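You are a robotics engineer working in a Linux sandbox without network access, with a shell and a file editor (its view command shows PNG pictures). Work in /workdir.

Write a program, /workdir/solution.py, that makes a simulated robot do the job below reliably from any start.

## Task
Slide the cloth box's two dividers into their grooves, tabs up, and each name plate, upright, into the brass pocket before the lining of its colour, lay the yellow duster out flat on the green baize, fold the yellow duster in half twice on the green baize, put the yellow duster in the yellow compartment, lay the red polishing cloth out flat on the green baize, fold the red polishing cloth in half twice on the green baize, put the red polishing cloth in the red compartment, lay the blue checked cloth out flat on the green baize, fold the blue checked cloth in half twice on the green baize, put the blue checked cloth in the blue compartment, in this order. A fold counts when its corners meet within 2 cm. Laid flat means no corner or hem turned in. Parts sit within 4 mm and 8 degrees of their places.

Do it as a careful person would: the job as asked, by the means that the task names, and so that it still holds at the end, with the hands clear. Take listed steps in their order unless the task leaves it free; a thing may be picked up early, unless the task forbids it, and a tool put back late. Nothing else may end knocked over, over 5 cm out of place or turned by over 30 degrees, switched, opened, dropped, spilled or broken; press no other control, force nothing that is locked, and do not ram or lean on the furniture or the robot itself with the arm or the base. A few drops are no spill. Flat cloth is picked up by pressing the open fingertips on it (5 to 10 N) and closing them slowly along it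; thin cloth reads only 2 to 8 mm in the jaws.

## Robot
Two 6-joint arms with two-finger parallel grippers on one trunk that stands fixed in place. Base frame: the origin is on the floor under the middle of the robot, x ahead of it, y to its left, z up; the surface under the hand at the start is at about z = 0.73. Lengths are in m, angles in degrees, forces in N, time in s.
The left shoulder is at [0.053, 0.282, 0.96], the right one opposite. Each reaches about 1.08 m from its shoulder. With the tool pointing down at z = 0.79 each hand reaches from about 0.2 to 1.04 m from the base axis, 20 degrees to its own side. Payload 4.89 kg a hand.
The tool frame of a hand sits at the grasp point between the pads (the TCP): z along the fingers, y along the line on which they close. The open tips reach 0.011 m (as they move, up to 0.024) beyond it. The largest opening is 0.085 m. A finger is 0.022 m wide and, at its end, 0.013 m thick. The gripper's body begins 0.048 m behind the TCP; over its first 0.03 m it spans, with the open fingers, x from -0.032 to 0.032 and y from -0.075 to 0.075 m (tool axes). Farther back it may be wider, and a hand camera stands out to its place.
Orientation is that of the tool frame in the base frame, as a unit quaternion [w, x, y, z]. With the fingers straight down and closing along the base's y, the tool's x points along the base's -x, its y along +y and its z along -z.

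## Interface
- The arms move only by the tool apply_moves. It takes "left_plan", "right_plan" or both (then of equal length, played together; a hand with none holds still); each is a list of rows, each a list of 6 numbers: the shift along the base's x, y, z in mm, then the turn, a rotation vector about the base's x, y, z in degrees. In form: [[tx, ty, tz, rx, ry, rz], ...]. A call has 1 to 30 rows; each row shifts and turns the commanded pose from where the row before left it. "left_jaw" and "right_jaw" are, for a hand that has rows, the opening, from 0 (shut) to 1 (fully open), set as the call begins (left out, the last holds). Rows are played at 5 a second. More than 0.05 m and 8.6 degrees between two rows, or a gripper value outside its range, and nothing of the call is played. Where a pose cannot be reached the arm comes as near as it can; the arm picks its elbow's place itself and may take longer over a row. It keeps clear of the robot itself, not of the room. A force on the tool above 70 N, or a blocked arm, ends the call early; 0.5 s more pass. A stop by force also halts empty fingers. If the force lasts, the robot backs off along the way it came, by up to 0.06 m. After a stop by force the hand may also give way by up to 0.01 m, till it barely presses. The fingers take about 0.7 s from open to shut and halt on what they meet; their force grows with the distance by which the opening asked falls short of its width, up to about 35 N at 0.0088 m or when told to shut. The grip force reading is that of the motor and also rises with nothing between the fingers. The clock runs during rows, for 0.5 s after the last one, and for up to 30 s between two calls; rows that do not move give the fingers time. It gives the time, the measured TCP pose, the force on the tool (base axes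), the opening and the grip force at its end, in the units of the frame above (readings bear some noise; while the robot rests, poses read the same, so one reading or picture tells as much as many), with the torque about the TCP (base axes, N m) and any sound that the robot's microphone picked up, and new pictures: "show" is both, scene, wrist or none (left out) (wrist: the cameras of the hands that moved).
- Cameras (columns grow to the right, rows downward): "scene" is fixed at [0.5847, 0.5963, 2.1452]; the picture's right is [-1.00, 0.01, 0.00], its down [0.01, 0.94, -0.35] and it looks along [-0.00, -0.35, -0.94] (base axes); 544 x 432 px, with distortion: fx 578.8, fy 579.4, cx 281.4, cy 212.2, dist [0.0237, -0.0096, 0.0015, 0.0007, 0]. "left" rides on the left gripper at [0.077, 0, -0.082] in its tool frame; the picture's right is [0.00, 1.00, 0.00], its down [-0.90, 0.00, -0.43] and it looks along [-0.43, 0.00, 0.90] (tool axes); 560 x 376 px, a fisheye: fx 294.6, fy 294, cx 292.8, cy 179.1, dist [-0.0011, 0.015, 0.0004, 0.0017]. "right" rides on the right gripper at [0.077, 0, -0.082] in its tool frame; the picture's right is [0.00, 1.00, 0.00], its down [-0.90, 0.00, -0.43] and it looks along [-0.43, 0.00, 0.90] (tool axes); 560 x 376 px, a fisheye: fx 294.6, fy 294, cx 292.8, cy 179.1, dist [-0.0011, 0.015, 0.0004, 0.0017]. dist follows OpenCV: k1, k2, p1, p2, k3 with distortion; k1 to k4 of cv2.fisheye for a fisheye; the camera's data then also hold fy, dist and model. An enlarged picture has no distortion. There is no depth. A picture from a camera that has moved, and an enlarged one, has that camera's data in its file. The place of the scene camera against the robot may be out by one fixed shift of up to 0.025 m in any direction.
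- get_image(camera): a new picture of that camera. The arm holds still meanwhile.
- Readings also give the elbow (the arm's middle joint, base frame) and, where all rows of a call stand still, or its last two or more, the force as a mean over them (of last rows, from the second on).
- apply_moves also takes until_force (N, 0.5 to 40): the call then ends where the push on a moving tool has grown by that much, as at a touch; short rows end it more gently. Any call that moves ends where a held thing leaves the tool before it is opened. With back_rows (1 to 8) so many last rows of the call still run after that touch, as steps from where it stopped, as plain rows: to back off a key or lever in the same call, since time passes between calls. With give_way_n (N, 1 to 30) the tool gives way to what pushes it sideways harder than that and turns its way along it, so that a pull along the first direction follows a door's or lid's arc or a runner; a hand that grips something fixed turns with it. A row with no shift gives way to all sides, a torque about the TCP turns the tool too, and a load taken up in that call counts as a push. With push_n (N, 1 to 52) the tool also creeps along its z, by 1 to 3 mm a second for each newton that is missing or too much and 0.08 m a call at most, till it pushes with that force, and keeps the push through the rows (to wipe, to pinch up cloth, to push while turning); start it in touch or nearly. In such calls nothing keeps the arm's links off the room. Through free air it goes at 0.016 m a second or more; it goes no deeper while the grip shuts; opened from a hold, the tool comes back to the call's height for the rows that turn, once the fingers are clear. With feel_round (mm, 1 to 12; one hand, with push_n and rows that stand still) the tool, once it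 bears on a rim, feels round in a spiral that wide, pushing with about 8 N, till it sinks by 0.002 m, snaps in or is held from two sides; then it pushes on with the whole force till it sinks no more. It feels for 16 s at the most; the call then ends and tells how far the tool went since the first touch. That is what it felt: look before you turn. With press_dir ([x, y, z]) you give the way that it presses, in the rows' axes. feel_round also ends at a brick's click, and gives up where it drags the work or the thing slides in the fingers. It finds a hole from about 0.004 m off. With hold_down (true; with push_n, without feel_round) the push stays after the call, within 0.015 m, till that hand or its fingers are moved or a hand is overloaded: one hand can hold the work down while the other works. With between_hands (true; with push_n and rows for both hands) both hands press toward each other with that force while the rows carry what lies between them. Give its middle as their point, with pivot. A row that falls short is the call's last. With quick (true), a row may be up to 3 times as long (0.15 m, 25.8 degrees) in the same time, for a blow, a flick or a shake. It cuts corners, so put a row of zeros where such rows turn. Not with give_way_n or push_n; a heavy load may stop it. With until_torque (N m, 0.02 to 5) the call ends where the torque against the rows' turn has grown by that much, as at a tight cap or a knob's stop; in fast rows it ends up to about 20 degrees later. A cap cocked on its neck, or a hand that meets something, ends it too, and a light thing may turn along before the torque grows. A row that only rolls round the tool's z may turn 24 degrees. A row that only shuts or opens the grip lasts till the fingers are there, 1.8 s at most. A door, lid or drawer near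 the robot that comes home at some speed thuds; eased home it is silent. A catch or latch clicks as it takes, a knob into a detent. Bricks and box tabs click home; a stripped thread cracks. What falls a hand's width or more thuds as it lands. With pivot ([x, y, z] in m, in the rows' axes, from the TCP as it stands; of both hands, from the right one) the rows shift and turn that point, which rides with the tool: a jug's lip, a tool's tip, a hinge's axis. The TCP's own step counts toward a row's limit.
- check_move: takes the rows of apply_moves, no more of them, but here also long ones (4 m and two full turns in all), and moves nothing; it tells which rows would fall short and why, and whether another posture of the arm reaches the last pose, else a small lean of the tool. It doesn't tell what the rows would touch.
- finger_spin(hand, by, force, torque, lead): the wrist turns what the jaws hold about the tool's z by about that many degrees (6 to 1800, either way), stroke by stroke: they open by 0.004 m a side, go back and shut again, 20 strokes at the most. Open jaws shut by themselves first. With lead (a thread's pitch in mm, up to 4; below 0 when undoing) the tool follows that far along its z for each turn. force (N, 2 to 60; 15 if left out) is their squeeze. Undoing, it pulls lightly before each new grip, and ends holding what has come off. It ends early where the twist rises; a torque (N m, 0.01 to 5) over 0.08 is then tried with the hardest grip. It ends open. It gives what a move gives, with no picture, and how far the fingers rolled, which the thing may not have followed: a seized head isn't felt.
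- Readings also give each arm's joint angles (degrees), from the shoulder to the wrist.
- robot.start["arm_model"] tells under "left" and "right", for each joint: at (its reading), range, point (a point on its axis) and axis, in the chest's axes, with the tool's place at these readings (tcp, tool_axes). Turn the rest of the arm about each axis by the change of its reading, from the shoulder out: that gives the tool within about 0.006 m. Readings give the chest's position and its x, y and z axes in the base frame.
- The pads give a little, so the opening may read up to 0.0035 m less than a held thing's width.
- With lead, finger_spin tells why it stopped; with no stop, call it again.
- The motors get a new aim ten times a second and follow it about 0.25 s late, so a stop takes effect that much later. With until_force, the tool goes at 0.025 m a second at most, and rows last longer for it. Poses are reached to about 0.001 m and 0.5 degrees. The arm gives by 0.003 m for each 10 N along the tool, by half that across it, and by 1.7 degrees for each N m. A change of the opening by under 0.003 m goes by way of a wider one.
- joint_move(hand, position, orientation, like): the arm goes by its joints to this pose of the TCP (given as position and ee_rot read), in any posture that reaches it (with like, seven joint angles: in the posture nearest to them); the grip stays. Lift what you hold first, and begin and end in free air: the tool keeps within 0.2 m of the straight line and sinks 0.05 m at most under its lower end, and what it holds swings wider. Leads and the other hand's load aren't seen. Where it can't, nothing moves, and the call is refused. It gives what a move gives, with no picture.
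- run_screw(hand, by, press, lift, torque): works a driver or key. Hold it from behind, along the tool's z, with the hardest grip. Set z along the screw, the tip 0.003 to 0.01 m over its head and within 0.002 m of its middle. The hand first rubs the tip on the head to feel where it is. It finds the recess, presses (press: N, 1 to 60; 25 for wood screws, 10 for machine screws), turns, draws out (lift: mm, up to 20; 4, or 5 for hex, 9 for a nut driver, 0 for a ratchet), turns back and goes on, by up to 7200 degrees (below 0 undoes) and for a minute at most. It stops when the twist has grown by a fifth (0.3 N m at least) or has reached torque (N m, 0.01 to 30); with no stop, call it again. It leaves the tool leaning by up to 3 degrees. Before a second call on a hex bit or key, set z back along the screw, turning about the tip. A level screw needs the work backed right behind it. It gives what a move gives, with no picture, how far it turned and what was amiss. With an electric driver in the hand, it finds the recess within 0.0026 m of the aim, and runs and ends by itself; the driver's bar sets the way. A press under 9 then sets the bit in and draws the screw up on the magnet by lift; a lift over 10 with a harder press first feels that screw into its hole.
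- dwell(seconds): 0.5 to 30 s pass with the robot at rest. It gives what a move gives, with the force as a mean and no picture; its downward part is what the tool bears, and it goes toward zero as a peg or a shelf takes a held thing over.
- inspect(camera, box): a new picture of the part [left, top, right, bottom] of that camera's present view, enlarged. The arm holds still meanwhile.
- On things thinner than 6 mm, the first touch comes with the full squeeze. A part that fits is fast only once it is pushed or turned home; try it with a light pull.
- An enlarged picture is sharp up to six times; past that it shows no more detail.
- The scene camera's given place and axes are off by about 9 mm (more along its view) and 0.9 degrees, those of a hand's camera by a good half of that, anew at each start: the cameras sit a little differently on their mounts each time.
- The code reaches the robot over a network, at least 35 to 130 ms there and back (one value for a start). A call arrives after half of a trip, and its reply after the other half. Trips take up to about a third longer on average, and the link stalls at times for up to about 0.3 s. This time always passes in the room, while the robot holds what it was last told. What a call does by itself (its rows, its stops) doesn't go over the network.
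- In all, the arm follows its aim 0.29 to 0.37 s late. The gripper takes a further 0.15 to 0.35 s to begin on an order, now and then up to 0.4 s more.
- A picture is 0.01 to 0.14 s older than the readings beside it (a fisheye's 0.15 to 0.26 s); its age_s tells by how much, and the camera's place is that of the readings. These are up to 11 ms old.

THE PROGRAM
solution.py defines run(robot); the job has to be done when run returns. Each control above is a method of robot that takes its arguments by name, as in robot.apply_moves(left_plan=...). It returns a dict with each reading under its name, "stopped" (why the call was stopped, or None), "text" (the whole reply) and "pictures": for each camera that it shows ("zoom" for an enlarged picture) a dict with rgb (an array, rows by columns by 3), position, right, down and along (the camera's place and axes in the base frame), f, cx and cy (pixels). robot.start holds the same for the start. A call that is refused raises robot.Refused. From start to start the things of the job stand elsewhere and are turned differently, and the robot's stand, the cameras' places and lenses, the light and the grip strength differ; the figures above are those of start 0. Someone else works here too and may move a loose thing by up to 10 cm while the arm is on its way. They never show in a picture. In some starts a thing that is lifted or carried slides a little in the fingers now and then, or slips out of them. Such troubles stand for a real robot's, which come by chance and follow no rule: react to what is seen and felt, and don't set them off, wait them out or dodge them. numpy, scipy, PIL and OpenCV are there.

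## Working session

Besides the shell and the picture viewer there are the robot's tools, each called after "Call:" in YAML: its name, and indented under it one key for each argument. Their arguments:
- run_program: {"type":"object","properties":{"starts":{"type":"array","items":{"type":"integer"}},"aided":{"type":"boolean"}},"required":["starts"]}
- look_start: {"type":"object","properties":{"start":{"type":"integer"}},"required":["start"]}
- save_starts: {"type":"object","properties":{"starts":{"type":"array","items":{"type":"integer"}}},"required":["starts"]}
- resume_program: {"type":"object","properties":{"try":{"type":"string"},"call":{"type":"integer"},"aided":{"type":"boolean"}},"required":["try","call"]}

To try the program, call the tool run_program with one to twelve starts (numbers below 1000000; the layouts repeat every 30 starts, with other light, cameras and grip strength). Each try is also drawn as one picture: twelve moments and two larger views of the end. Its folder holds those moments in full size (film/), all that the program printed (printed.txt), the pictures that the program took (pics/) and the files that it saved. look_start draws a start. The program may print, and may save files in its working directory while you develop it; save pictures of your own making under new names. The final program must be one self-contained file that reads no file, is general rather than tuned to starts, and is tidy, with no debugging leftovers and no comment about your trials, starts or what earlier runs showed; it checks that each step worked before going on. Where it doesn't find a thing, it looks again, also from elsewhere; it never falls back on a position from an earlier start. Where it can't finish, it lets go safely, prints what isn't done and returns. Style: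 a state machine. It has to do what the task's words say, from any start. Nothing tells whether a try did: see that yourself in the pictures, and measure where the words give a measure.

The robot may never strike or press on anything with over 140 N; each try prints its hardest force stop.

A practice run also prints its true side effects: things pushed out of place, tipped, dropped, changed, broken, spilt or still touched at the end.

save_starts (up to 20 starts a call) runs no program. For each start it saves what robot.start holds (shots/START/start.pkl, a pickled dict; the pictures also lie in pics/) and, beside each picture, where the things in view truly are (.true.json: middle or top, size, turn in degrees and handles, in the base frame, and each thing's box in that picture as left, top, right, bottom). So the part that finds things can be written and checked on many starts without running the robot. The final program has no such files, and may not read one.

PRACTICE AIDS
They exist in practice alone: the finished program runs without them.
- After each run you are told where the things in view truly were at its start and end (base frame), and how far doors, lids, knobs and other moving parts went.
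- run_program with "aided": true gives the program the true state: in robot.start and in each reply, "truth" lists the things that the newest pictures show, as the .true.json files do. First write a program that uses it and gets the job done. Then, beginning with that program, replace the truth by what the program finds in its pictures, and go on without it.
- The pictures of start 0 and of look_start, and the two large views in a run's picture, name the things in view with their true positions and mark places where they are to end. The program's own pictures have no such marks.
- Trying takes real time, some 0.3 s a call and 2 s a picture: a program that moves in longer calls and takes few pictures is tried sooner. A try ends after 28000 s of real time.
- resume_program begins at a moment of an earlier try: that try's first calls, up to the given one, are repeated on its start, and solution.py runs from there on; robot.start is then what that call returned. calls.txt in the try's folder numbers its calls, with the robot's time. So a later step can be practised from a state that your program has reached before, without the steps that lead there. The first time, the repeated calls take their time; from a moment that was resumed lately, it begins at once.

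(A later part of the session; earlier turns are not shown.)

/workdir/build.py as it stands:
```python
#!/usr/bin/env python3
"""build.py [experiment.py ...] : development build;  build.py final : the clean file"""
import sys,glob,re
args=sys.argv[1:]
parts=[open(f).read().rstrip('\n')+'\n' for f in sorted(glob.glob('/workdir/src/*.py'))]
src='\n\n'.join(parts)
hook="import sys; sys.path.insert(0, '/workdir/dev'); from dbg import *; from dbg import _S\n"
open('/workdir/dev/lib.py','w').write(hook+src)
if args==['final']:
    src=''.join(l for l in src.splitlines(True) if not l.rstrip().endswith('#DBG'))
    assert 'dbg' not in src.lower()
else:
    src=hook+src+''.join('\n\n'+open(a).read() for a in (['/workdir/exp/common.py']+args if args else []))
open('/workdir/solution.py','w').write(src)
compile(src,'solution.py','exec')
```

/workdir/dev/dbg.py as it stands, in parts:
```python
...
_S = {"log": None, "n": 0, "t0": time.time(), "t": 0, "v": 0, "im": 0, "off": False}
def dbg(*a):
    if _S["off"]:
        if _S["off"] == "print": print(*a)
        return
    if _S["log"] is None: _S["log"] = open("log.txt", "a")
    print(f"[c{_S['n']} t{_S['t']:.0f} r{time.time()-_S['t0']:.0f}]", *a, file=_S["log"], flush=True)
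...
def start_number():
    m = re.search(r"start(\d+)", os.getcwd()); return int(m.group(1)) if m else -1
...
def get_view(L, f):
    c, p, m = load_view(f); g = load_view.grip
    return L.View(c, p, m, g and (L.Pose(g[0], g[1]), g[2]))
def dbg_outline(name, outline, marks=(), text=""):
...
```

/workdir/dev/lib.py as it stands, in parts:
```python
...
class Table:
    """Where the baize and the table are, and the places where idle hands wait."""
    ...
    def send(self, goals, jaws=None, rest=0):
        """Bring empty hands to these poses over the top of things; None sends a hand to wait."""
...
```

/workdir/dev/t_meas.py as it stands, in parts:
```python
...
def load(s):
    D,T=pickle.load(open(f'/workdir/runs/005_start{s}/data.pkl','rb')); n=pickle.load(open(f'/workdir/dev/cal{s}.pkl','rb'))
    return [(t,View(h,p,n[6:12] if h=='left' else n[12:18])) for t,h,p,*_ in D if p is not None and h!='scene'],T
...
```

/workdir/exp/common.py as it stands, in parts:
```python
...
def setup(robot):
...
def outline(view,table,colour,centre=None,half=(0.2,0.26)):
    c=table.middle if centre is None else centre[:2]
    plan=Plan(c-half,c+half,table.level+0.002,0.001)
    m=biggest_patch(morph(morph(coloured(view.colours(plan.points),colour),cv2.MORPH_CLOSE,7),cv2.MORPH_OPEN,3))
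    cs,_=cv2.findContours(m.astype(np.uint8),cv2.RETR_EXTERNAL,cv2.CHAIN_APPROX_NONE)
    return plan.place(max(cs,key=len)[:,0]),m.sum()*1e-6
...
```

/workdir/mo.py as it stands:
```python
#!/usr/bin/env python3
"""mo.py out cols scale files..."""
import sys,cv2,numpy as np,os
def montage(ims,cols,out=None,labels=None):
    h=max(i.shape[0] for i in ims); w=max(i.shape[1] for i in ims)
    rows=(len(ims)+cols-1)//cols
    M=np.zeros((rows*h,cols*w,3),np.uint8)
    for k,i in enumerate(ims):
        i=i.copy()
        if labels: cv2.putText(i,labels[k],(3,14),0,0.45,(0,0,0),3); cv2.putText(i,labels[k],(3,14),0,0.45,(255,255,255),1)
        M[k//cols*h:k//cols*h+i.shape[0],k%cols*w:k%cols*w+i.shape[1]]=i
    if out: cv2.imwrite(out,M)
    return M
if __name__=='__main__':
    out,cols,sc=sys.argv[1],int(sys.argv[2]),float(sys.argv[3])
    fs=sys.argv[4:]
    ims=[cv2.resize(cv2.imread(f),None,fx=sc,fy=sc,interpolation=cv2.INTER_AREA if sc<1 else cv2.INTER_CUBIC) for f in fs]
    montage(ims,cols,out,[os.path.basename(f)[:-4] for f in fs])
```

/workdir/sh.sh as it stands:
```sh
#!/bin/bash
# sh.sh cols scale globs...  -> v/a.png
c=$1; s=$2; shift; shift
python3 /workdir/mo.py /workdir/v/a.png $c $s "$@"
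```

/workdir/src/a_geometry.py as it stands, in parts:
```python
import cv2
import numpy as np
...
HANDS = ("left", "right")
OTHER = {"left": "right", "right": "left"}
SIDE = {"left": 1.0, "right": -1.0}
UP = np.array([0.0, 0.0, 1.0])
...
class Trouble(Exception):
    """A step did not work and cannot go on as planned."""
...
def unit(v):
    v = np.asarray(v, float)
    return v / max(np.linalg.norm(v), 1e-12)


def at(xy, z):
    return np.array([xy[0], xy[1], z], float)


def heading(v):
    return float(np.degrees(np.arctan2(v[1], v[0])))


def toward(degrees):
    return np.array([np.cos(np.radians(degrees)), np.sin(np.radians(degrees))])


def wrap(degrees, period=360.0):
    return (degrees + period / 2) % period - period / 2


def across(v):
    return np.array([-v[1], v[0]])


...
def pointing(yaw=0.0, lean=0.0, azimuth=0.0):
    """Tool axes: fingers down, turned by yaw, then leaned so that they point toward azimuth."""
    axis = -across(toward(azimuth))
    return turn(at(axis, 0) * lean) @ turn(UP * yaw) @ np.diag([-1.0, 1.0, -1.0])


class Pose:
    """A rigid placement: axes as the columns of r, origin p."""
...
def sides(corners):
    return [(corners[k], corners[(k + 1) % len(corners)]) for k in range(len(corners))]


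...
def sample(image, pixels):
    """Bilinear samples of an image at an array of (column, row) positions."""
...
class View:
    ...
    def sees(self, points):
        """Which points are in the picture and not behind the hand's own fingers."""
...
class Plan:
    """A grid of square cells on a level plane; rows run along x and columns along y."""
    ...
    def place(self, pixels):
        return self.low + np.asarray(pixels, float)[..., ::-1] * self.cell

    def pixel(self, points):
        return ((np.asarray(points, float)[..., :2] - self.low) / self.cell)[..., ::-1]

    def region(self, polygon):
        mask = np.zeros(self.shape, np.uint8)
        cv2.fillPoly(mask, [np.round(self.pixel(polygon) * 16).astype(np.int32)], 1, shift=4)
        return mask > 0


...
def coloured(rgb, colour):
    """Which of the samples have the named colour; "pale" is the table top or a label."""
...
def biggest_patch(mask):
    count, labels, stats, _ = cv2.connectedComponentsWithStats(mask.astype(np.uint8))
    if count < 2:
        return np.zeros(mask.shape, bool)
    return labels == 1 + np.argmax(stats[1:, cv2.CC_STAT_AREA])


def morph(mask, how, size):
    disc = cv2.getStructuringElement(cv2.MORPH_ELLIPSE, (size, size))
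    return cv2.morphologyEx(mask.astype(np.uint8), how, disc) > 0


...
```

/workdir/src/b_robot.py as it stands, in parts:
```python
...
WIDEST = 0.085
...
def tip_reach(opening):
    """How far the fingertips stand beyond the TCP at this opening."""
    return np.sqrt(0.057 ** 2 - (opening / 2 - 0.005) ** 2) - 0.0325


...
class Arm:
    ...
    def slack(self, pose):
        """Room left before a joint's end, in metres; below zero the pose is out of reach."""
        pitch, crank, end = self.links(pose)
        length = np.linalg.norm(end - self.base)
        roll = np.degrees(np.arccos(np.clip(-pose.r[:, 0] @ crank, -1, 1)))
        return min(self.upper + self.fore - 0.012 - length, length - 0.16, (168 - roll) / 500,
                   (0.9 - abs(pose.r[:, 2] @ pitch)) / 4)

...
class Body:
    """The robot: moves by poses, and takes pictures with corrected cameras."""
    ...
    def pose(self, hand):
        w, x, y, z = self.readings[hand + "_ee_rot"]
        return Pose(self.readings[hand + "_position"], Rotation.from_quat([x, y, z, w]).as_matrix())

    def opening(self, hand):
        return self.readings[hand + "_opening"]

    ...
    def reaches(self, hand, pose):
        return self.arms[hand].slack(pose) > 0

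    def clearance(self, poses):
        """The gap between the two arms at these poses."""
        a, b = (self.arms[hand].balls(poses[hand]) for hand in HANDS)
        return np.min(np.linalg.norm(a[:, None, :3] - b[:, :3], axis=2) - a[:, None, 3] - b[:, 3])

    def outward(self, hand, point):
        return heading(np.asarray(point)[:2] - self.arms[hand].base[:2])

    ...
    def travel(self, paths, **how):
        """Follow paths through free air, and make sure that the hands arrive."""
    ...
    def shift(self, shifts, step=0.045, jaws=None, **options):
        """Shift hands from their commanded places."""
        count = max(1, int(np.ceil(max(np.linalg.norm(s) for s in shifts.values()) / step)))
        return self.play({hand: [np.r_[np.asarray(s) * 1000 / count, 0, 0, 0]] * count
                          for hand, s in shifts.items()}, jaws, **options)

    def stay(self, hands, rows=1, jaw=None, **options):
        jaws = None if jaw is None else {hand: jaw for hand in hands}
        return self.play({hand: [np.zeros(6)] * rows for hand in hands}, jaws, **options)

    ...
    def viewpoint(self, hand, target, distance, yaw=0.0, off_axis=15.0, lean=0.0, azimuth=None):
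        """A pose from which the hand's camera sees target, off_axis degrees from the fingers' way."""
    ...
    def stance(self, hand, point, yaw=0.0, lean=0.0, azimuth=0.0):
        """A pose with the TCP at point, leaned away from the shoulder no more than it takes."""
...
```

```bash
cd /workdir; sed -i 's/length - 0.16, (168/length - 0.17, (168/' src/b_robot.py
cat > src/e_outline.py <<'E'
# ---------------------------------------------------------------- a cloth's outline

Corner = namedtuple("Corner", "tip legs angle blunt")


class Outline:
    """The outline of the cloth of one colour on the table, counter-clockwise."""

    def __init__(self, views, colour, plan, allowed=None):
        seen = np.array([view.sees(plan.points) for view in views])
        colours = np.array([view.colours(plan.points) for view in views])
        cloth = np.array([morph(coloured(c, colour), cv2.MORPH_CLOSE, 7 if colour == "blue" else 3) for c in colours])
        mask = np.all(cloth | ~seen, axis=0) & seen.any(axis=0)
        if allowed is not None:
            mask &= allowed
        self.plan = plan
        self.mask = biggest_patch(morph(mask, cv2.MORPH_OPEN, 3))
        self.picture = (colours * seen[..., None]).sum(0) / np.maximum(seen.sum(0), 1)[..., None]  #DBG
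        contours, _ = cv2.findContours(self.mask.astype(np.uint8), cv2.RETR_EXTERNAL, cv2.CHAIN_APPROX_NONE)
        self.area, self.corners, self.cut_off = 0.0, [], False
        if not contours:
            return
        self.points = plan.place(contours[0][:, 0])
        x, y = self.points.T
        area = np.sum(x * np.roll(y, -1) - y * np.roll(x, -1)) / 2
        self.points, self.area = self.points[::1 if area > 0 else -1], abs(area)
        self.mask = plan.region(self.points)
        rows, columns = np.nonzero(self.mask)
        self.middle = plan.place([columns.mean(), rows.mean()])
        unseen = ~seen.any(axis=0)
        unseen[[0, -1]] = unseen[:, [0, -1]] = True
        self.cut_off = np.sum(morph(unseen, cv2.MORPH_DILATE, 5) & self.mask) * plan.cell > 0.03
        if self.area > 0.002:
            self.corners = self.find_corners()

    def covers(self, points):
        return sample(self.mask.astype(np.float32), self.plan.pixel(points)) > 0.5

    def gap(self, point):
        return np.linalg.norm(self.points - point, axis=1).min()

    def leg(self, index, sense):
        """The straight stretch that leaves the outline's point: a point of it, its way and its length."""
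        run = np.roll(self.points, -index, axis=0)
        run = np.vstack([run[:1], run[:0:-1]]) if sense < 0 else run
        first = int(0.008 / self.plan.cell)
        last = first + 4
        while last < len(run) // 2:
            chord = run[last] - run[first]
            if np.abs((run[first:last] - run[first]) @ across(unit(chord))).max() > 0.002 + 0.02 * np.linalg.norm(chord):
                break
            last += 2
        part = run[first:min(last - 3, first + int(0.07 / self.plan.cell))]
        way = np.linalg.svd(part - part.mean(0))[2][0]
        return part.mean(0), way * np.sign(way @ (run[last] - run[0])), np.linalg.norm(run[last - 2] - run[0])

    def find_corners(self):
        """The outline's convex bends, each with the two straight legs that meet in it."""
        arm = int(0.02 / self.plan.cell)
        before = self.points - np.roll(self.points, arm, axis=0)
        after = np.roll(self.points, -arm, axis=0) - self.points
        bend = np.degrees(np.arctan2(before[:, 0] * after[:, 1] - before[:, 1] * after[:, 0], np.sum(before * after, 1)))
        corners = []
        while bend.max() > 40:
            index = int(np.argmax(bend))
            bend[np.arange(index - arm, index + arm + 1) % len(bend)] = 0
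            (p, u, a), (q, v, b) = self.leg(index, 1), self.leg(index, -1)
            angle = np.degrees(np.arccos(np.clip(u @ v, -1, 1)))
            tip = p + u * ((q - p) @ across(v)) / (u @ across(v)) if 50 < angle < 130 else self.points[index]
            corners.append(Corner(tip, ((u, a), (v, b)), angle, self.gap(tip)))
        return corners

    def frame(self):
        """The corners of the smallest rectangle round it: near right, far right, far left, near left."""
        box = cv2.boxPoints(cv2.minAreaRect((self.points * 1000).astype(np.float32))).astype(float) / 1000
        return np.array(sorted(box, key=lambda p: heading(p - box.mean(0))))
E
cat > src/f_pair.py <<'E'
# ---------------------------------------------------------------- both hands on a cloth

PINCH = 0.04
LEANS = sorted(product(range(-20, 50, 10), repeat=2), key=lambda leans: leans[0] ** 2 + leans[1] ** 2)


def tips_at(point, r, opening):
    """The pose that puts the lowest part of the fingertips at point's height, and their middle over it."""
    return Pose(np.asarray(point) - tip_reach(opening) * r[:, 2] + 0.011 * abs(r[2, 0]) * UP, r)


class Pair:
    """The two hands side by side, the fingers closing across the line between them.

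    A stand of the pair is (x, y, height, angle, span): the middle between the fingertips,
    their height over the table, the heading from the right to the left, and their distance.
    """

    def __init__(self, body, table):
        self.body, self.table = body, table

    @staticmethod
    def stand(left, right, height):
        return np.array([*(left + right)[:2] / 2, height, 90 + wrap(heading(left - right) - 90),
                         np.linalg.norm((left - right)[:2])])

    def present(self):
        left, right = (self.body.pose(hand)([0, 0, tip_reach(0)]) for hand in HANDS)
        return self.stand(left, right, (left[2] + right[2]) / 2 - self.table.level)

    def poses(self, stand, opening=0.0):
        """The hands' poses at a stand, leaned as little as reach and room allow; None if there are none."""
        x, y, height, angle, span = stand
        options = {}
        for hand in HANDS:
            out = angle if hand == "left" else angle + 180
            point = at((x, y) + toward(out) * span / 2, self.table.level + height)
            poses = {lean: tips_at(point, pointing(out - 180, lean, out - 180), opening) for lean in range(-20, 50, 10)}
            options[hand] = {lean: pose for lean, pose in poses.items() if self.body.reaches(hand, pose)}
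        for left, right in LEANS:
            if left in options["left"] and right in options["right"]:
                poses = {"left": options["left"][left], "right": options["right"][right]}
                if self.body.clearance(poses) > 0.003:
                    return poses
        return None

    def route(self, stands, opening=0.0, start=None):
        """Paths for both hands through these stands, or None."""
        last = self.present() if start is None else start
        paths = {hand: [] for hand in HANDS}
        for stand in map(np.array, stands):
            count = int(abs(stand[3] - last[3]) // 30) + 1
            for between_stand in np.linspace(last, stand, count + 1)[1:]:
                poses = self.poses(between_stand, opening)
                if poses is None:
                    return None
                for hand in HANDS:
                    paths[hand].append(poses[hand])
            last = stand
        return paths

    def move(self, stands, opening=0.0, brisk=False, **how):
        paths = self.route(stands, opening)
        if paths is None:
            raise Trouble("the two hands cannot go that way together")
        (self.body.hurry if brisk else self.body.travel)(paths, **how)

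    def lookout(self):
        return np.array([*self.table.middle, 0.27, 90, 0.19])

    def to_lookout(self):
        """Bring the empty hands over the baize, each camera over its half."""
        here, there = self.present(), self.lookout()
        wide = {hand: WIDEST for hand in HANDS}
        if here[4] < 0.4:
            self.move([[*here[:2], max(here[2], 0.1), *here[3:]], there], brisk=True, jaws=wide, rest=2)
        else:
            self.table.send(self.poses(there), jaws=wide, rest=2)

    def arrange(self, a, b, then):
        """Which hand takes which of two points so that the stands then(stand) can follow; gives the stand."""
        for stand in sorted((self.stand(a, b, 0), self.stand(b, a, 0)), key=lambda s: abs(s[3] - 90)):
            over = stand + [0, 0, 0.06, 0, 0]
            if abs(stand[3] - 90) < 125 and self.route([over, stand, *then(stand)], start=self.lookout()):
                return stand
        return None

    def pinch(self, stand, opening=PINCH):
        """Press the open fingertips on the cloth at a stand, and close them along it."""
        body = self.body
        self.move([stand + [0, 0, 0.06, 0, 0]], opening, brisk=True, jaws={hand: opening for hand in HANDS})
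        self.move([stand + [0, 0, 0.022, 0, 0], stand + [0, 0, 0.006, 0, 0]], opening, step=0.02)
        body.stay(HANDS, 3, push_n=7)
        body.stay(HANDS, 2, jaw=0, push_n=7)

    def holding(self):
        return all(self.body.opening(hand) > 0.0006 for hand in HANDS)

    def stretch(self):
        """Draw the hands apart until the cloth is taut; gives the span at which it is barely so."""
        if self.body.shift({hand: [0, 0.1 * SIDE[hand], 0] for hand in HANDS}, step=0.005, until_force=2):
            raise Trouble("the cloth did not come taut between the hands")
        return self.present()[4] - 0.006

    def let_go(self, way):
        """Ease the fingers open and draw them off the hem, which falls that way."""
        self.body.stay(HANDS, 1, jaw=0.018)
        self.body.shift({hand: at(way * 0.03, 0.025) for hand in HANDS}, step=0.015)
E
sed -i 's/^import cv2$/from collections import namedtuple\nfrom itertools import combinations, product\n\nimport cv2/' src/a_geometry.py
cat > src/g_cloth.py <<'E'
# ---------------------------------------------------------------- a cloth

SIDE_LENGTH = 0.265
HEM_INSET = 0.006
END_INSET = 0.016


def squareness(corner):
    """How much a bend of the outline looks like one of the cloth's own corners, from 0 to 1."""
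    shortest = min(length for _, length in corner.legs)
    return float(np.exp(-((corner.angle - 90) / 16) ** 2 - (corner.blunt / 0.012) ** 2) * min(1, shortest / 0.05))


def on_hem(a, b, inward):
    """Where to pinch to hold a hem by its two ends."""
    way = unit(b - a)
    inward = across(way) * np.sign(across(way) @ inward)
    return a + END_INSET * way + HEM_INSET * inward, b - END_INSET * way + HEM_INSET * inward


def holds(outline, rng):
    """Ways to take hold of a cloth that is not yet flat, the most promising first: (name, a, b)."""
    found = []
    for p, q in combinations(outline.corners, 2):
        way, length = unit(q.tip - p.tip), np.linalg.norm(q.tip - p.tip)
        (u, p_run), (p_in, _) = sorted(p.legs, key=lambda leg: -leg[0] @ way)
        (v, q_run), (q_in, _) = sorted(q.legs, key=lambda leg: leg[0] @ way)
        straight = min(u @ way, -v @ way) > np.cos(np.radians(18)) and p_in @ q_in > 0
        score = min(squareness(p), squareness(q)) * np.exp(-((length - SIDE_LENGTH) / 0.03) ** 2)
        if straight and score > 0.12:
            found.append((3 + score, "hem", *on_hem(p.tip, q.tip, p_in + q_in)))
    for corner in outline.corners:
        score = squareness(corner) * (1 + 3 * np.linalg.norm(corner.tip - outline.middle)) / 1.5
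        (u, run), (v, other_run) = sorted(corner.legs, key=lambda leg: -leg[1])
        if score < 0.25:
            continue
        if run > 0.12:
            found.append((1 + score * rng.uniform(0.7, 1.3), "leg", *on_hem(corner.tip, corner.tip + u * min(run, 0.24), v)))
        if run > 0.07:
            near = corner.tip + u * min(run - 0.02, 0.09) + v * 0.012
            far = outline.points[np.argmax(np.linalg.norm(outline.points - near, axis=1))]
            found.append((1 + score * rng.uniform(0.7, 1.3), "skew", near, far + 0.018 * unit(outline.middle - far)))
    for angle in rng.uniform(0, 180, 6):
        reach = outline.points @ toward(angle)
        a, b = outline.points[[np.argmin(reach), np.argmax(reach)]]
        found.append((np.linalg.norm(a - b), "span", a + 0.018 * unit(outline.middle - a), b + 0.018 * unit(outline.middle - b)))
    return [way[1:] for way in sorted(found, key=lambda way: -way[0])]


class Cloth:
    """One cloth, and the moves that lay it out and fold it."""

    def __init__(self, colour, body, table):
        self.colour, self.body, self.table = colour, body, table
        self.pair = Pair(body, table)
        self.rng = np.random.default_rng(0)

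    def look(self):
        """The cloth's outline on the baize, from both hands."""
        self.pair.to_lookout()
        table = self.table
        plan = Plan(table.middle - (0.2, 0.25), table.middle + (0.2, 0.25), table.level + 0.002, 0.001)
        return Outline([self.body.look(hand) for hand in HANDS], self.colour, plan, plan.points[..., 0] < table.middle[0] + 0.158)

    def bring(self, hand, outline):
        """Take the heap by an end, and trail it across the baize."""
        body, table = self.body, self.table
        end = outline.points[np.argmax(np.linalg.norm(outline.points - outline.middle, axis=1))]
        inward = unit(outline.middle - end)
        point = end + 0.018 * inward
        yaw = body.outward(hand, point) + wrap(heading(inward) + 90 - body.outward(hand, point), 180)
        r = body.stance(hand, at(point, table.level + 0.02), yaw).r
        table.send({hand: tips_at(at(point, table.level + 0.1), r, 0.045)}, jaws={hand: 0.045})
        body.travel({hand: [tips_at(at(point, table.level + h), r, 0.045) for h in (0.04, 0.012)]}, step=0.025)
        body.stay([hand], 3, push_n=7)
        body.stay([hand], 2, jaw=0, push_n=7)
        side = SIDE[hand]
        marks = [at(point, table.level + 0.39), table.at(0, 0.19 * side, 0.39), table.at(0, 0.17 * side, 0.3),
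                 table.at(0, -0.08 * side, 0.07), table.at(0, -0.16 * side, 0.045)]
        body.travel({hand: [body.stance(hand, mark, yaw if k == 0 else 0) for k, mark in enumerate(marks)]})
        body.stay([hand], 1, jaw=0.03)
        body.shift({hand: [0, -0.02 * side, 0.08]})

    def hanging(self, stand):
        slack = max(stand[4] - 0.02, 0.09)
        return [[*stand[:2], 0.06, stand[3], slack], [*stand[:2], 0.2, stand[3], slack],
                [self.table.middle[0] - 0.11, self.table.middle[1], 0.29, 90, slack]]

    def lay(self, stand, whole_hem):
        """Pinch at a stand, let the cloth hang taut between the hands, and trail it down on the baize."""
        pair, (x, y) = self.pair, self.table.middle
        pair.pinch(stand)
        pair.move(self.hanging(stand))
        if not pair.holding():
            raise Trouble("the cloth was not caught by both hands")
        span = pair.stretch()
        dbg("taut", stand[4], span)  #DBG
        pair.move([[x - 0.155, y, 0.28, 90, span], [x - 0.14, y, 0.245, 90, span], [x + 0.04, y, 0.05, 90, span],
                   [x + 0.105, y, 0.015, 90, span]], step=0.04)
        pair.let_go(toward(0))
E
cat > exp/e8.py <<'E'
def find(body,table,colour):
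    h='right' if colour=='blue' else 'left'
    c=table.at(*{'yellow':(-0.04,0.36),'red':(0.23,0.36),'blue':(0,-0.28)}[colour])
    table.send({OTHER[h]:None,h:body.viewpoint(h,c,0.36,0,10)},rest=2,jaws={h:WIDEST})
    plan=Plan(c[:2]-0.17,c[:2]+0.17,table.level+0.004,0.001)
    ok=plan.points[...,1]>table.middle[1]+0.245 if colour=='red' else (plan.points[...,0]<table.middle[0]+0.16)&(plan.points[...,1]>table.middle[1]-0.37)
    o=Outline([body.look(h)],colour,plan,ok); dbg_outline('heap',o)
    return h,o
def flat(o):
    f=o.frame(); sd=[np.linalg.norm(a-b) for a,b in sides(f)]; gaps=[o.gap(p) for p in f]
    dbg('state area',round(o.area,4),'sides',np.array(sd[:2]),'gaps',np.array(gaps),'centre',f.mean(0)-o.plan.place(np.array(o.plan.shape[::-1])/2))
    return min(sd)>0.25 and max(gaps)<0.012 and o.area>0.95*sd[0]*sd[1]
def away(cloth,k):
    body,table=cloth.body,cloth.table; o=cloth.look(); h='left'
    table.send({'right':None})
    pinch(body,table,{h:Pose(at(o.middle,0),pointing(0))},0.06)
    body.travel({h:[Pose(at(o.middle,0.99),pointing(0)),body.stance(h,table.at(-0.03,0.42,0.26)),body.stance(h,table.at(-0.03,0.42,0.1))]})
    body.stay([h],1,jaw=0.06); body.shift({h:0.1*UP})
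def run(robot):
    body,table=setup(robot)
    for k,colour in enumerate(('yellow','red','blue')):
        cloth=Cloth(colour,body,table); cloth.rng=np.random.default_rng(start_number()*3+k)
        cloth.bring(*find(body,table,colour))
        for n in range(5):
            o=cloth.look()
            if flat(o) or n==4:
                dbg_outline(colour,o,[],'end'); break
            for name,a,b in holds(o,cloth.rng):
                stand=cloth.pair.arrange(a,b,cloth.hanging)
                if stand is not None: break
            dbg_outline(colour,o,[a,b],name); dbg('hold',name,stand)
            try: cloth.lay(stand,name=='hem')
            except Trouble as e:
                dbg('trouble',e); st=cloth.pair.present(); cloth.pair.move([[*table.middle,0.05,90,0.2]]); body.stay(HANDS,1,jaw=0.04)
        if k<2: away(cloth,k)
E
python3 build.py exp/e8.py
cat > dev/t_o.py <<'E'
import lib as L
from lib import *
from dbg import _S,get_view; _S['off']='print'
import pickle,time
m,mid,lev,near=pickle.load(open('cal/0.pkl','rb'))
for n in (11,25,43):
    v=get_view(L,f'../runs/012_start0/views/{n:04d}.pkl')
    plan=Plan(mid-(0.2,0.25),mid+(0.2,0.25),lev+0.002,0.001)
    t=time.time(); o=Outline([v],'yellow',plan); 
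    print(n,o.area,o.cut_off,[(c.tip,round(c.angle),round(c.blunt,3),[round(l,3) for u,l in c.legs],round(squareness(c),2)) for c in o.corners],time.time()-t)
    hs=holds(o,np.random.default_rng(0)); print([h[0] for h in hs])
    for s in (0,3,19,26):
        st=pickle.load(open(f'/workdir/shots/{s}/start.pkl','rb'))
        class R: start=st
        b=Body(R); T=Table(b); _,T.middle,T.level,T.near=pickle.load(open(f'cal/{s}.pkl','rb')); c=Cloth('yellow',b,T)
        t=time.time(); print(s,[c.pair.arrange(a-mid+T.middle,bb-mid+T.middle,c.hanging) is not None for _,a,bb in hs],time.time()-t)
E
cd dev; python3 t_o.py
```

```text
11 0.029932999999999953 False [(array([0.7426, 0.279 ]), 36, np.float64(0.0), [np.float64(0.102), np.float64(0.019)], 0.0), (array([0.7696, 0.263 ]), 40, np.float64(0.0), [np.float64(0.029), np.float64(0.095)], 0.0), (array([0.4829, 0.0841]), 90, np.float64(0.001), [np.float64(0.111), np.float64(0.082)], 0.99), (array([0.5592, 0.2139]), 96, np.float64(0.002), [np.float64(0.026), np.float64(0.051)], 0.45), (array([0.498 , 0.1633]), 120, np.float64(0.001), [np.float64(0.081), np.float64(0.071)], 0.03)] 0.193800687789917
['skew', 'span', 'span', 'span', 'span', 'span', 'span']
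0 [True, True, True, True, True, True, True] 0.30809521675109863
3 [True, False, False, False, False, True, True] 0.2486422061920166
19 [True, True, True, True, True, True, True] 0.29601263999938965
26 [True, True, True, True, True, True, True] 0.3271472454071045
25 0.042871 False [(array([0.7286, 0.189 ]), 16, np.float64(0.0), [np.float64(0.039), np.float64(0.028)], 0.0), (array([ 0.6884, -0.1422]), 83, np.float64(0.005), [np.float64(0.052), np.float64(0.262)], 0.7), (array([0.5189, 0.0633]), 90, np.float64(0.004), [np.float64(0.26), np.float64(0.13)], 0.91), (array([ 0.7703, -0.0525]), 101, np.float64(0.005), [np.float64(0.061), np.float64(0.028)], 0.3)] 0.1601269245147705
['hem', 'leg', 'leg', 'skew', 'skew', 'span', 'span', 'span', 'span', 'span', 'span']
0 [True, True, True, True, True, True, True, True, True, True, True] 0.43885183334350586
3 [True, True, True, True, True, True, True, True, True, True, True] 0.4369828701019287
19 [True, True, True, True, True, True, True, True, True, True, True] 0.44156932830810547
26 [True, True, True, True, True, True, True, True, True, True, True] 0.4318125247955322
43 0.032828 False [(array([0.7056, 0.153 ]), 34, np.float64(0.0), [np.float64(0.029), np.float64(0.023)], 0.0), (array([ 0.5129, -0.0284]), 85, np.float64(0.004), [np.float64(0.156), np.float64(0.089)], 0.82), (array([ 0.7447, -0.0672]), 76, np.float64(0.008), [np.float64(0.037), np.float64(0.024)], 0.15), (array([ 0.699 , -0.0678]), 92, np.float64(0.004), [np.float64(0.028), np.float64(0.022)], 0.39), (array([0.5369, 0.1035]), 109, np.float64(0.002), [np.float64(0.132), np.float64(0.142)], 0.24), (array([0.7426, 0.1257]), 109, np.float64(0.005), [np.float64(0.024), np.float64(0.13)], 0.09)] 0.16261601448059082
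['leg', 'skew', 'span', 'span', 'span', 'span', 'span', 'span']
0 [True, True, True, True, True, True, True, True] 0.38770580291748047
3 [True, True, True, True, True, True, True, True] 0.37314438819885254
19 [True, True, True, True, True, True, True, True] 0.4075474739074707
26 [True, True, True, True, True, True, True, True] 0.44155120849609375
```

Call:
run_program:
  starts: [0,1,2,4]
  aided: true

```text
start 0: the program ran to its end; ended at 323 s after 181 calls; force stops 0; side effects: none; picture: runs/014_start0/film.png
truly, at the start (base frame, m): cloth box middle [0.885, -0.061, 0.755], turned -91.0 degrees; divider middle [0.816, -0.378, 0.768], turned -88.0 degrees; divider middle [0.818, -0.422, 0.768], turned -88.0 degrees; red name plate middle [0.58, -0.386, 0.766], turned -109.0 degrees; yellow name plate middle [0.625, -0.402, 0.766], turned -109.0 degrees; blue name plate middle [0.535, -0.37, 0.766], turned -109.0 degrees; yellow duster middle [0.57, 0.346, 0.747]; green baize top [0.618, 0.04, 0.73], turned -90.0 degrees; yellow compartment top [0.892, -0.061, 0.736], turned -91.0 degrees; red polishing cloth middle [0.835, 0.399, 0.746]; red compartment top [0.897, 0.115, 0.736], turned -91.0 degrees; blue checked cloth middle [0.592, -0.246, 0.744]; blue compartment top [0.888, -0.237, 0.736], turned -91.0 degrees; plate block middle [0.58, -0.386, 0.74], turned -109.0 degrees; slotted block middle [0.817, -0.4, 0.74], turned -88.0 degrees
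truly, at the end (base frame, m): cloth box middle [0.885, -0.061, 0.755], turned -91.0 degrees; divider middle [0.816, -0.378, 0.768], turned -88.0 degrees; divider middle [0.818, -0.422, 0.768], turned -88.0 degrees; red name plate middle [0.58, -0.386, 0.766], turned -109.0 degrees; yellow name plate middle [0.625, -0.402, 0.766], turned -109.0 degrees; blue name plate middle [0.535, -0.37, 0.766], turned -109.0 degrees; yellow duster middle [0.599, 0.449, 0.741]; green baize top [0.618, 0.04, 0.73], turned -90.0 degrees; yellow compartment top [0.892, -0.061, 0.736], turned -91.0 degrees; red polishing cloth middle [0.586, 0.466, 0.769]; red compartment top [0.897, 0.115, 0.736], turned -91.0 degrees; blue checked cloth middle [0.659, 0.027, 0.733]; blue compartment top [0.888, -0.237, 0.736], turned -91.0 degrees; plate block middle [0.58, -0.386, 0.74], turned -109.0 degrees
truly, parts that move: door lever turns from 0 (shut) to 40 (open) degrees: -0 at the start, -0 to -0 on the way, -0 at the end

start 1: the program crashed; ended at 239 s after 133 calls; force stops 0; side effects: none; picture: runs/014_start1/film.png
truly, at the start (base frame, m): cloth box middle [0.886, -0.194, 0.755], turned -89.0 degrees; divider middle [0.829, -0.519, 0.768], turned -82.0 degrees; divider middle [0.836, -0.562, 0.768], turned -82.0 degrees; red name plate middle [0.58, -0.53, 0.766], turned -99.0 degrees; yellow name plate middle [0.628, -0.538, 0.766], turned -99.0 degrees; blue name plate middle [0.533, -0.523, 0.766], turned -99.0 degrees; yellow duster middle [0.6, 0.272, 0.746]; green baize top [0.618, -0.11, 0.73], turned -90.0 degrees; yellow compartment top [0.893, -0.193, 0.736], turned -89.0 degrees; red polishing cloth middle [0.848, 0.239, 0.747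]; red compartment top [0.89, -0.017, 0.736], turned -89.0 degrees; blue checked cloth middle [0.639, -0.41, 0.754]; blue compartment top [0.896, -0.369, 0.736], turned -89.0 degrees; plate block middle [0.58, -0.53, 0.74], turned -99.0 degrees
truly, at the end (base frame, m): cloth box middle [0.886, -0.194, 0.755], turned -89.0 degrees; divider middle [0.829, -0.519, 0.768], turned -82.0 degrees; divider middle [0.836, -0.562, 0.768], turned -82.0 degrees; red name plate middle [0.58, -0.53, 0.766], turned -99.0 degrees; yellow name plate middle [0.628, -0.538, 0.766], turned -99.0 degrees; blue name plate middle [0.533, -0.523, 0.766], turned -99.0 degrees; yellow duster middle [0.586, 0.322, 0.744]; green baize top [0.618, -0.11, 0.73], turned -90.0 degrees; yellow compartment top [0.893, -0.193, 0.736], turned -89.0 degrees; red polishing cloth middle [0.58, 0.301, 0.772]; red compartment top [0.89, -0.017, 0.736], turned -89.0 degrees; blue checked cloth middle [0.632, -0.421, 0.742]; blue compartment top [0.896, -0.369, 0.736], turned -89.0 degrees; plate block middle [0.58, -0.53, 0.74], turned -99.0 degrees
truly, parts that move: door lever turns from 0 (shut) to 40 (open) degrees: -0 at the start, -0 to -0 on the way, -0 at the end
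Traceback (most recent call last):
  File "solution.py", line 1168, in run
    if flat(o) or n==4:
       ~~~~^^^
  File "solution.py", line 1152, in flat
    f=o.frame(); sd=[np.linalg.norm(a-b) for a,b in sides(f)]; gaps=[o.gap(p) for p in f]
  File "solution.py", line 762, in frame
    box = cv2.boxPoints(cv2.minAreaRect((self.points * 1000).astype(np.float32))).astype(float) / 1000
                                         ^^^^^^^^^^^
AttributeError: 'Outline' object has no attribute 'points'

start 2: the program crashed; ended at 21 s after 12 calls; force stops 0; side effects: none; picture: runs/014_start2/film.png
truly, at the start (base frame, m): cloth box middle [0.83, -0.139, 0.755], turned -88.0 degrees; divider middle [0.765, -0.483, 0.768], turned -87.0 degrees; divider middle [0.767, -0.527, 0.768], turned -87.0 degrees; red name plate middle [0.522, -0.473, 0.766], turned -104.0 degrees; yellow name plate middle [0.568, -0.485, 0.766], turned -104.0 degrees; blue name plate middle [0.475, -0.462, 0.766], turned -104.0 degrees; yellow duster middle [0.49, 0.344, 0.746]; green baize top [0.568, -0.06, 0.73], turned -90.0 degrees; yellow compartment top [0.837, -0.139, 0.736], turned -88.0 degrees; red polishing cloth middle [0.8, 0.322, 0.746]; red compartment top [0.83, 0.037, 0.736], turned -88.0 degrees; blue checked cloth middle [0.563, -0.331, 0.746]; blue compartment top [0.845, -0.315, 0.736], turned -88.0 degrees; plate block middle [0.522, -0.473, 0.74], turned -104.0 degrees; slotted block middle [0.766, -0.505, 0.74], turned -87.0 degrees
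truly, at the end (base frame, m): cloth box middle [0.83, -0.139, 0.755], turned -88.0 degrees; divider middle [0.765, -0.483, 0.768], turned -87.0 degrees; divider middle [0.767, -0.527, 0.768], turned -87.0 degrees; red name plate middle [0.522, -0.473, 0.766], turned -104.0 degrees; yellow name plate middle [0.568, -0.485, 0.766], turned -104.0 degrees; blue name plate middle [0.475, -0.462, 0.766], turned -104.0 degrees; yellow duster middle [0.49, 0.344, 0.746]; green baize top [0.568, -0.06, 0.73], turned -90.0 degrees; yellow compartment top [0.837, -0.139, 0.736], turned -88.0 degrees; red polishing cloth middle [0.8, 0.322, 0.746]; red compartment top [0.83, 0.037, 0.736], turned -88.0 degrees; blue checked cloth middle [0.563, -0.331, 0.746]; blue compartment top [0.845, -0.315, 0.736], turned -88.0 degrees; plate block middle [0.522, -0.473, 0.74], turned -104.0 degrees
Traceback (most recent call last):
  File "solution.py", line 1168, in run
    if flat(o) or n==4:
       ~~~~^^^
  File "solution.py", line 1152, in flat
    f=o.frame(); sd=[np.linalg.norm(a-b) for a,b in sides(f)]; gaps=[o.gap(p) for p in f]
  File "solution.py", line 762, in frame
    box = cv2.boxPoints(cv2.minAreaRect((self.points * 1000).astype(np.float32))).astype(float) / 1000
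                                         ^^^^^^^^^^^
AttributeError: 'Outline' object has no attribute 'points'

start 4: the program crashed; ended at 21 s after 12 calls; force stops 0; side effects: none; picture: runs/014_start4/film.png
truly, at the start (base frame, m): cloth box middle [0.788, 0.026, 0.755], turned -91.0 degrees; divider middle [0.673, -0.308, 0.768], turned -101.0 degrees; divider middle [0.664, -0.351, 0.768], turned -101.0 degrees; red name plate middle [0.452, -0.309, 0.766], turned -79.0 degrees; yellow name plate middle [0.499, -0.3, 0.766], turned -79.0 degrees; blue name plate middle [0.405, -0.318, 0.766], turned -79.0 degrees; yellow duster middle [0.457, 0.5, 0.747]; green baize top [0.517, 0.09, 0.73], turned -90.0 degrees; yellow compartment top [0.794, 0.026, 0.736], turned -91.0 degrees; red polishing cloth middle [0.738, 0.412, 0.746]; red compartment top [0.796, 0.202, 0.736], turned -91.0 degrees; blue checked cloth middle [0.511, -0.19, 0.748]; blue compartment top [0.792, -0.15, 0.736], turned -91.0 degrees; slotted block middle [0.668, -0.33, 0.74], turned -101.0 degrees; plate block middle [0.452, -0.309, 0.74], turned -79.0 degrees
truly, at the end (base frame, m): cloth box middle [0.788, 0.026, 0.755], turned -91.0 degrees; divider middle [0.673, -0.308, 0.768], turned -101.0 degrees; divider middle [0.664, -0.351, 0.768], turned -101.0 degrees; red name plate middle [0.452, -0.309, 0.766], turned -79.0 degrees; yellow name plate middle [0.499, -0.3, 0.766], turned -79.0 degrees; blue name plate middle [0.405, -0.318, 0.766], turned -79.0 degrees; yellow duster middle [0.457, 0.481, 0.744]; green baize top [0.517, 0.09, 0.73], turned -90.0 degrees; yellow compartment top [0.794, 0.026, 0.736], turned -91.0 degrees; red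 polishing cloth middle [0.738, 0.412, 0.746]; red compartment top [0.796, 0.202, 0.736], turned -91.0 degrees; blue checked cloth middle [0.511, -0.19, 0.748]; blue compartment top [0.792, -0.15, 0.736], turned -91.0 degrees; plate block middle [0.452, -0.309, 0.74], turned -79.0 degrees
Traceback (most recent call last):
  File "solution.py", line 1168, in run
    if flat(o) or n==4:
       ~~~~^^^
  File "solution.py", line 1152, in flat
    f=o.frame(); sd=[np.linalg.norm(a-b) for a,b in sides(f)]; gaps=[o.gap(p) for p in f]
  File "solution.py", line 762, in frame
    box = cv2.boxPoints(cv2.minAreaRect((self.points * 1000).astype(np.float32))).astype(float) / 1000
                                         ^^^^^^^^^^^
AttributeError: 'Outline' object has no attribute 'points'
```

```bash
cd /workdir; for s in 0 1 2 4; do tail -n 1 runs/014_start$s/log.txt | cut -c1-60; stat -c %y runs/014_start$s/views/0002.pkl; done; ./sh.sh 6 0.55 runs/014_start0/dbg/* runs/014_start1/dbg/* runs/014_start2/dbg/* runs/014_start4/dbg/*; sed -n 4,12p runs/014_start2/log.txt | cut -c1-150; sed -n 5,10p runs/014_start4/log.txt | cut -c1-150; grep "taut\|trouble\|state" runs/014_start0/log.txt | cut -c1-170
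```

```text
[c181 t323 r593] state area 0.0528 sides [0.2086 0.2968] gap
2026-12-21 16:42:32.249049110 +0000
[c133 t239 r366]   look right
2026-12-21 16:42:40.518801090 +0000
[c12 t20 r20]   look right
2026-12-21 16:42:40.817631141 +0000
[c12 t21 r24]   look right
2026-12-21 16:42:42.086674678 +0000
[c4 t5 r5]   mv  L5 [0.4678 0.4429 0.7646] F[-0.7, 0.2, 0.0] w45.3  
[c5 t6 r7]   mv  L3 [0.4677 0.4429 0.7582] F[0.07, -0.01, 0.31] w45.3 {'push_n': 7} 
[c6 t8 r9]   mv  L2 [0.4679 0.4429 0.7556] F[-0.2, -0.32, 1.73] w0.0 {'push_n': 7} 
[c7 t14 r13]   mv  L30 [ 0.5642 -0.2211  0.7713] F[-0.5, -1.1, -0.1] w0.0  
[c8 t16 r14]   mv  L1 [ 0.5643 -0.2207  0.7714] F[-0.09, 0.08, -0.08] w30.2  
[c9 t17 r15]   mv  L2 [ 0.5649 -0.2414  0.854 ] F[0.6, 0.6, -0.3] w30.2  
[c10 t20 r17]   mv  L13 [0.5668 0.0362 1.0197] F[-0.29, 1.45, 0.21] w85.1 R13 [ 0.5657 -0.1539  1.026 ] F[-0.21, 1.44, 0.89] w85.2 {'quick': True} 
[c11 t20 r18]   look left
[c12 t20 r20]   look right
[c5 t6 r8]   mv  L3 [0.4514 0.4144 0.7584] F[0.23, 0.11, 0.13] w45.2 {'push_n': 7} 
[c6 t9 r12]   mv  L2 [0.4517 0.4145 0.7576] F[-1.24, -0.17, 7.21] w0.0 {'push_n': 7} 
[c7 t15 r16]   mv  L26 [ 0.5167 -0.0699  0.7721] F[0.1, -0.3, -0.2] w0.0  
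[c8 t16 r17]   mv  L1 [ 0.5165 -0.0707  0.7725] F[-0.02, 0.0, -0.17] w29.8  
[c9 t17 r18]   mv  L2 [ 0.5169 -0.0907  0.8531] F[0.9, -0.5, -0.5] w29.8  
[c10 t21 r20]   mv  L13 [0.5165 0.186  1.0244] F[-0.61, 1.59, 0.59] w85.4 R13 [ 0.5179 -0.0031  1.0244] F[-0.23, 1.23, 0.75] w85.2 {'quick': True} 
[c12 t21 r32] state area 0.0295 sides [0.1597 0.3361] gaps [0.1148 0.0069 0.01   0.0944] centre [0.0088 0.0228]
[c18 t33 r55] taut 0.20799999999999996 0.21134485579697307
[c24 t41 r71] state area 0.0548 sides [0.2153 0.2829] gaps [0.0223 0.0055 0.0159 0.0065] centre [ 0.0256 -0.0128]
[c30 t52 r87] taut 0.23902455304872927 0.24363582991851274
[c36 t60 r100] state area 0.0729 sides [0.273 0.275] gaps [0.005  0.0081 0.0089 0.0071] centre [-0.0065 -0.0005]
[c60 t107 r170] state area 0.0281 sides [0.1458 0.3165] gaps [0.0821 0.0172 0.0223 0.0794] centre [-0.0251 -0.0189]
[c66 t124 r198] taut 0.2821738526791646 0.3372399523098752
[c72 t132 r215] state area 0.0315 sides [0.1711 0.3569] gaps [0.1138 0.0177 0.0098 0.1202] centre [ 0.0505 -0.023 ]
[c78 t142 r236] taut 0.1782783869065007 0.15353553234555006
[c84 t150 r250] state area 0.0597 sides [0.271  0.2716] gaps [0.0207 0.0319 0.0466 0.0033] centre [-0.0077  0.0117]
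[c90 t162 r268] taut 0.24199054117499996 0.24003220565205338
[c96 t170 r282] state area 0.0725 sides [0.2759 0.2753] gaps [0.0025 0.0147 0.0032 0.0051] centre [-0.0024 -0.0067]
[c102 t181 r299] taut 0.2402789183663558 0.2405304771245191
[c108 t190 r315] state area 0.0717 sides [0.2711 0.2785] gaps [0.0114 0.005  0.0187 0.0022] centre [-0.0095  0.0071]
[c133 t236 r398] state area 0.0228 sides [0.1098 0.2989] gaps [0.0514 0.0263 0.038  0.0144] centre [0.0088 0.0268]
[c139 t249 r432] taut 0.19678670124371403 0.2217070808157083
[c145 t256 r452] state area 0.0347 sides [0.2254 0.2652] gaps [0.039  0.0016 0.1039 0.012 ] centre [0.0707 0.0404]
[c151 t274 r482] taut 0.2110427109949141 0.269003773716076
[c157 t282 r498] state area 0.035 sides [0.1655 0.3309] gaps [0.0108 0.0677 0.0833 0.0131] centre [ 0.0772 -0.0382]
[c163 t294 r526] taut 0.24050423598714205 0.24763309517648086
[c169 t303 r545] state area 0.0433 sides [0.1709 0.2848] gaps [0.0116 0.011  0.0079 0.0244] centre [ 0.0387 -0.0004]
[c175 t315 r573] taut 0.2438665315768571 0.2518730667853021
[c181 t323 r593] state area 0.0528 sides [0.2086 0.2968] gaps [0.0092 0.029  0.0156 0.0252] centre [ 0.0302 -0.0091]
```

View /workdir/v/a.png

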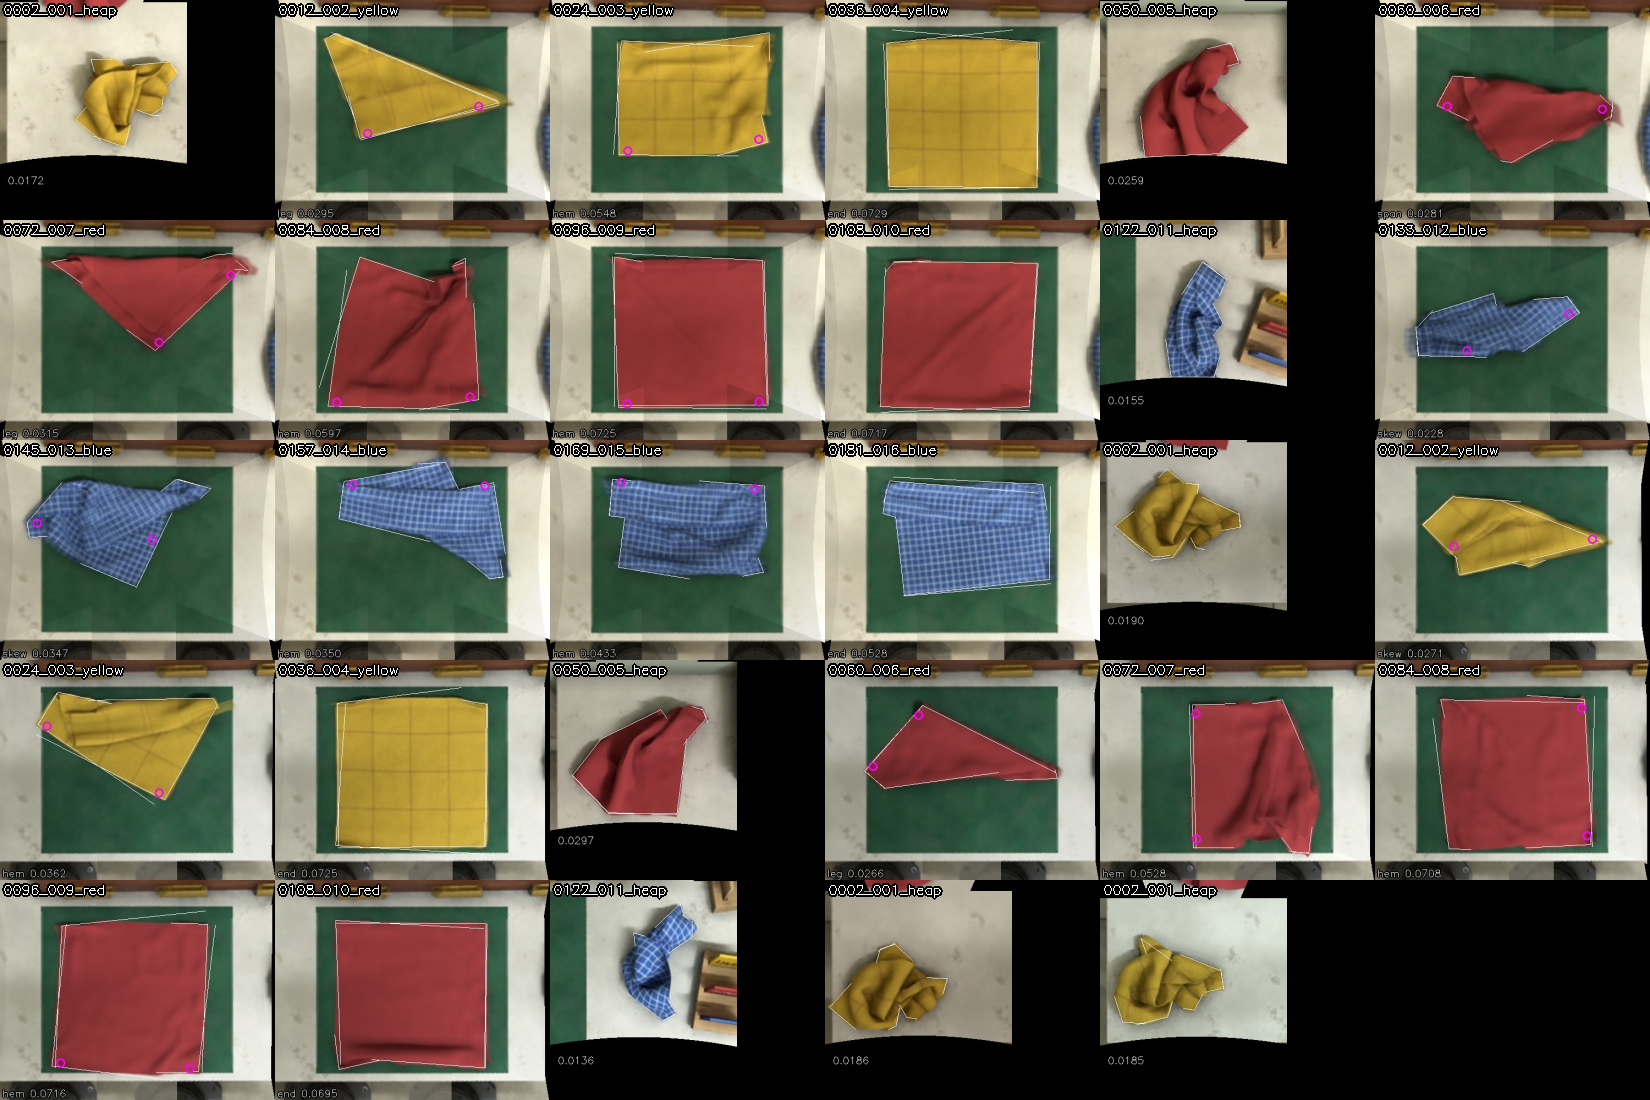

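```bash
cd /workdir; ./sh.sh 3 1.1 runs/014_start0/dbg/{0036,0096,0108}* runs/014_start1/dbg/{0084,0096,0108}*; sed -n '/c84 /,/c96 /p' runs/014_start0/log.txt | cut -c1-190
```

```text
[c84 t150 r250]   look right
[c84 t150 r250] state area 0.0597 sides [0.271  0.2716] gaps [0.0207 0.0319 0.0466 0.0033] centre [-0.0077  0.0117]
[c84 t150 r250] hold hem [ 0.4906  0.0561  0.     92.5003  0.242 ]
[c85 t153 r252]   mv  L4 [0.4851 0.1775 0.8106] F[0.0, 0.8, -0.2] w40.4 R4 [ 0.4963 -0.0655  0.8128] F[0.4, -0.3, -0.5] w40.6 {'quick': True} 
[c86 t154 r253]   mv  L3 [0.4855 0.1765 0.7588] F[-0.4, -0.3, 0.2] w40.4 R3 [ 0.4954 -0.0642  0.7585] F[-0.3, 0.2, -0.8] w40.6  
[c87 t156 r254]   mv  L3 [0.4862 0.1766 0.7541] F[-0.48, 0.31, 1.76] w40.4 R3 [ 0.4959 -0.0643  0.7537] F[-0.33, -0.38, 3.17] w41.0 {'push_n': 7} 
[c88 t158 r259]   mv  L2 [0.4875 0.1762 0.7558] F[2.33, -1.28, 6.86] w2.6 R2 [ 0.4968 -0.0641  0.7558] F[0.59, 0.07, 8.28] w2.4 {'push_n': 7} 
[c89 t160 r265]   mv  L9 [0.5051 0.1514 1.0408] F[0.2, -0.4, -0.6] w2.6 R9 [ 0.5055 -0.0729  1.0411] F[-0.3, -0.6, 0.0] w2.4  
[c90 t162 r268]   mv  L20 [0.5057 0.1628 1.0411] F[0.1, -2.0, 0.3] w2.6 R20 [ 0.5064 -0.0833  1.0418] F[-0.5, 1.8, -0.1] w2.4 {'until_force': 2} ["stopped in row 5 (left hand): the force on 
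[c90 t162 r268] taut 0.24199054117499996 0.24003220565205338
[c91 t165 r275]   mv  L12 [0.7223 0.1604 0.7691] F[0.3, 0.2, -0.3] w2.6 R12 [ 0.7219 -0.0806  0.7692] F[-0.3, 0.1, -0.5] w2.4  
[c92 t166 r277]   mv  L1 [0.722  0.1606 0.77  ] F[-0.1, -0.05, -0.07] w17.8 R1 [ 0.7226 -0.0809  0.7689] F[0.02, -0.24, 0.11] w18.6  
[c93 t168 r278]   mv  L3 [0.753  0.1594 0.7934] F[1.1, 0.2, 0.4] w17.8 R3 [ 0.7522 -0.0798  0.794 ] F[-0.2, -0.1, -0.9] w18.6  
[c94 t170 r280]   mv  L6 [0.6182 0.134  1.0257] F[-1.6, 0.16, 0.36] w85.2 R6 [ 0.6171 -0.0569  1.0242] F[-1.6, -0.44, 0.56] w85.3 {'quick': True} 
[c95 t170 r281]   look left
[c96 t170 r282]   look right
```

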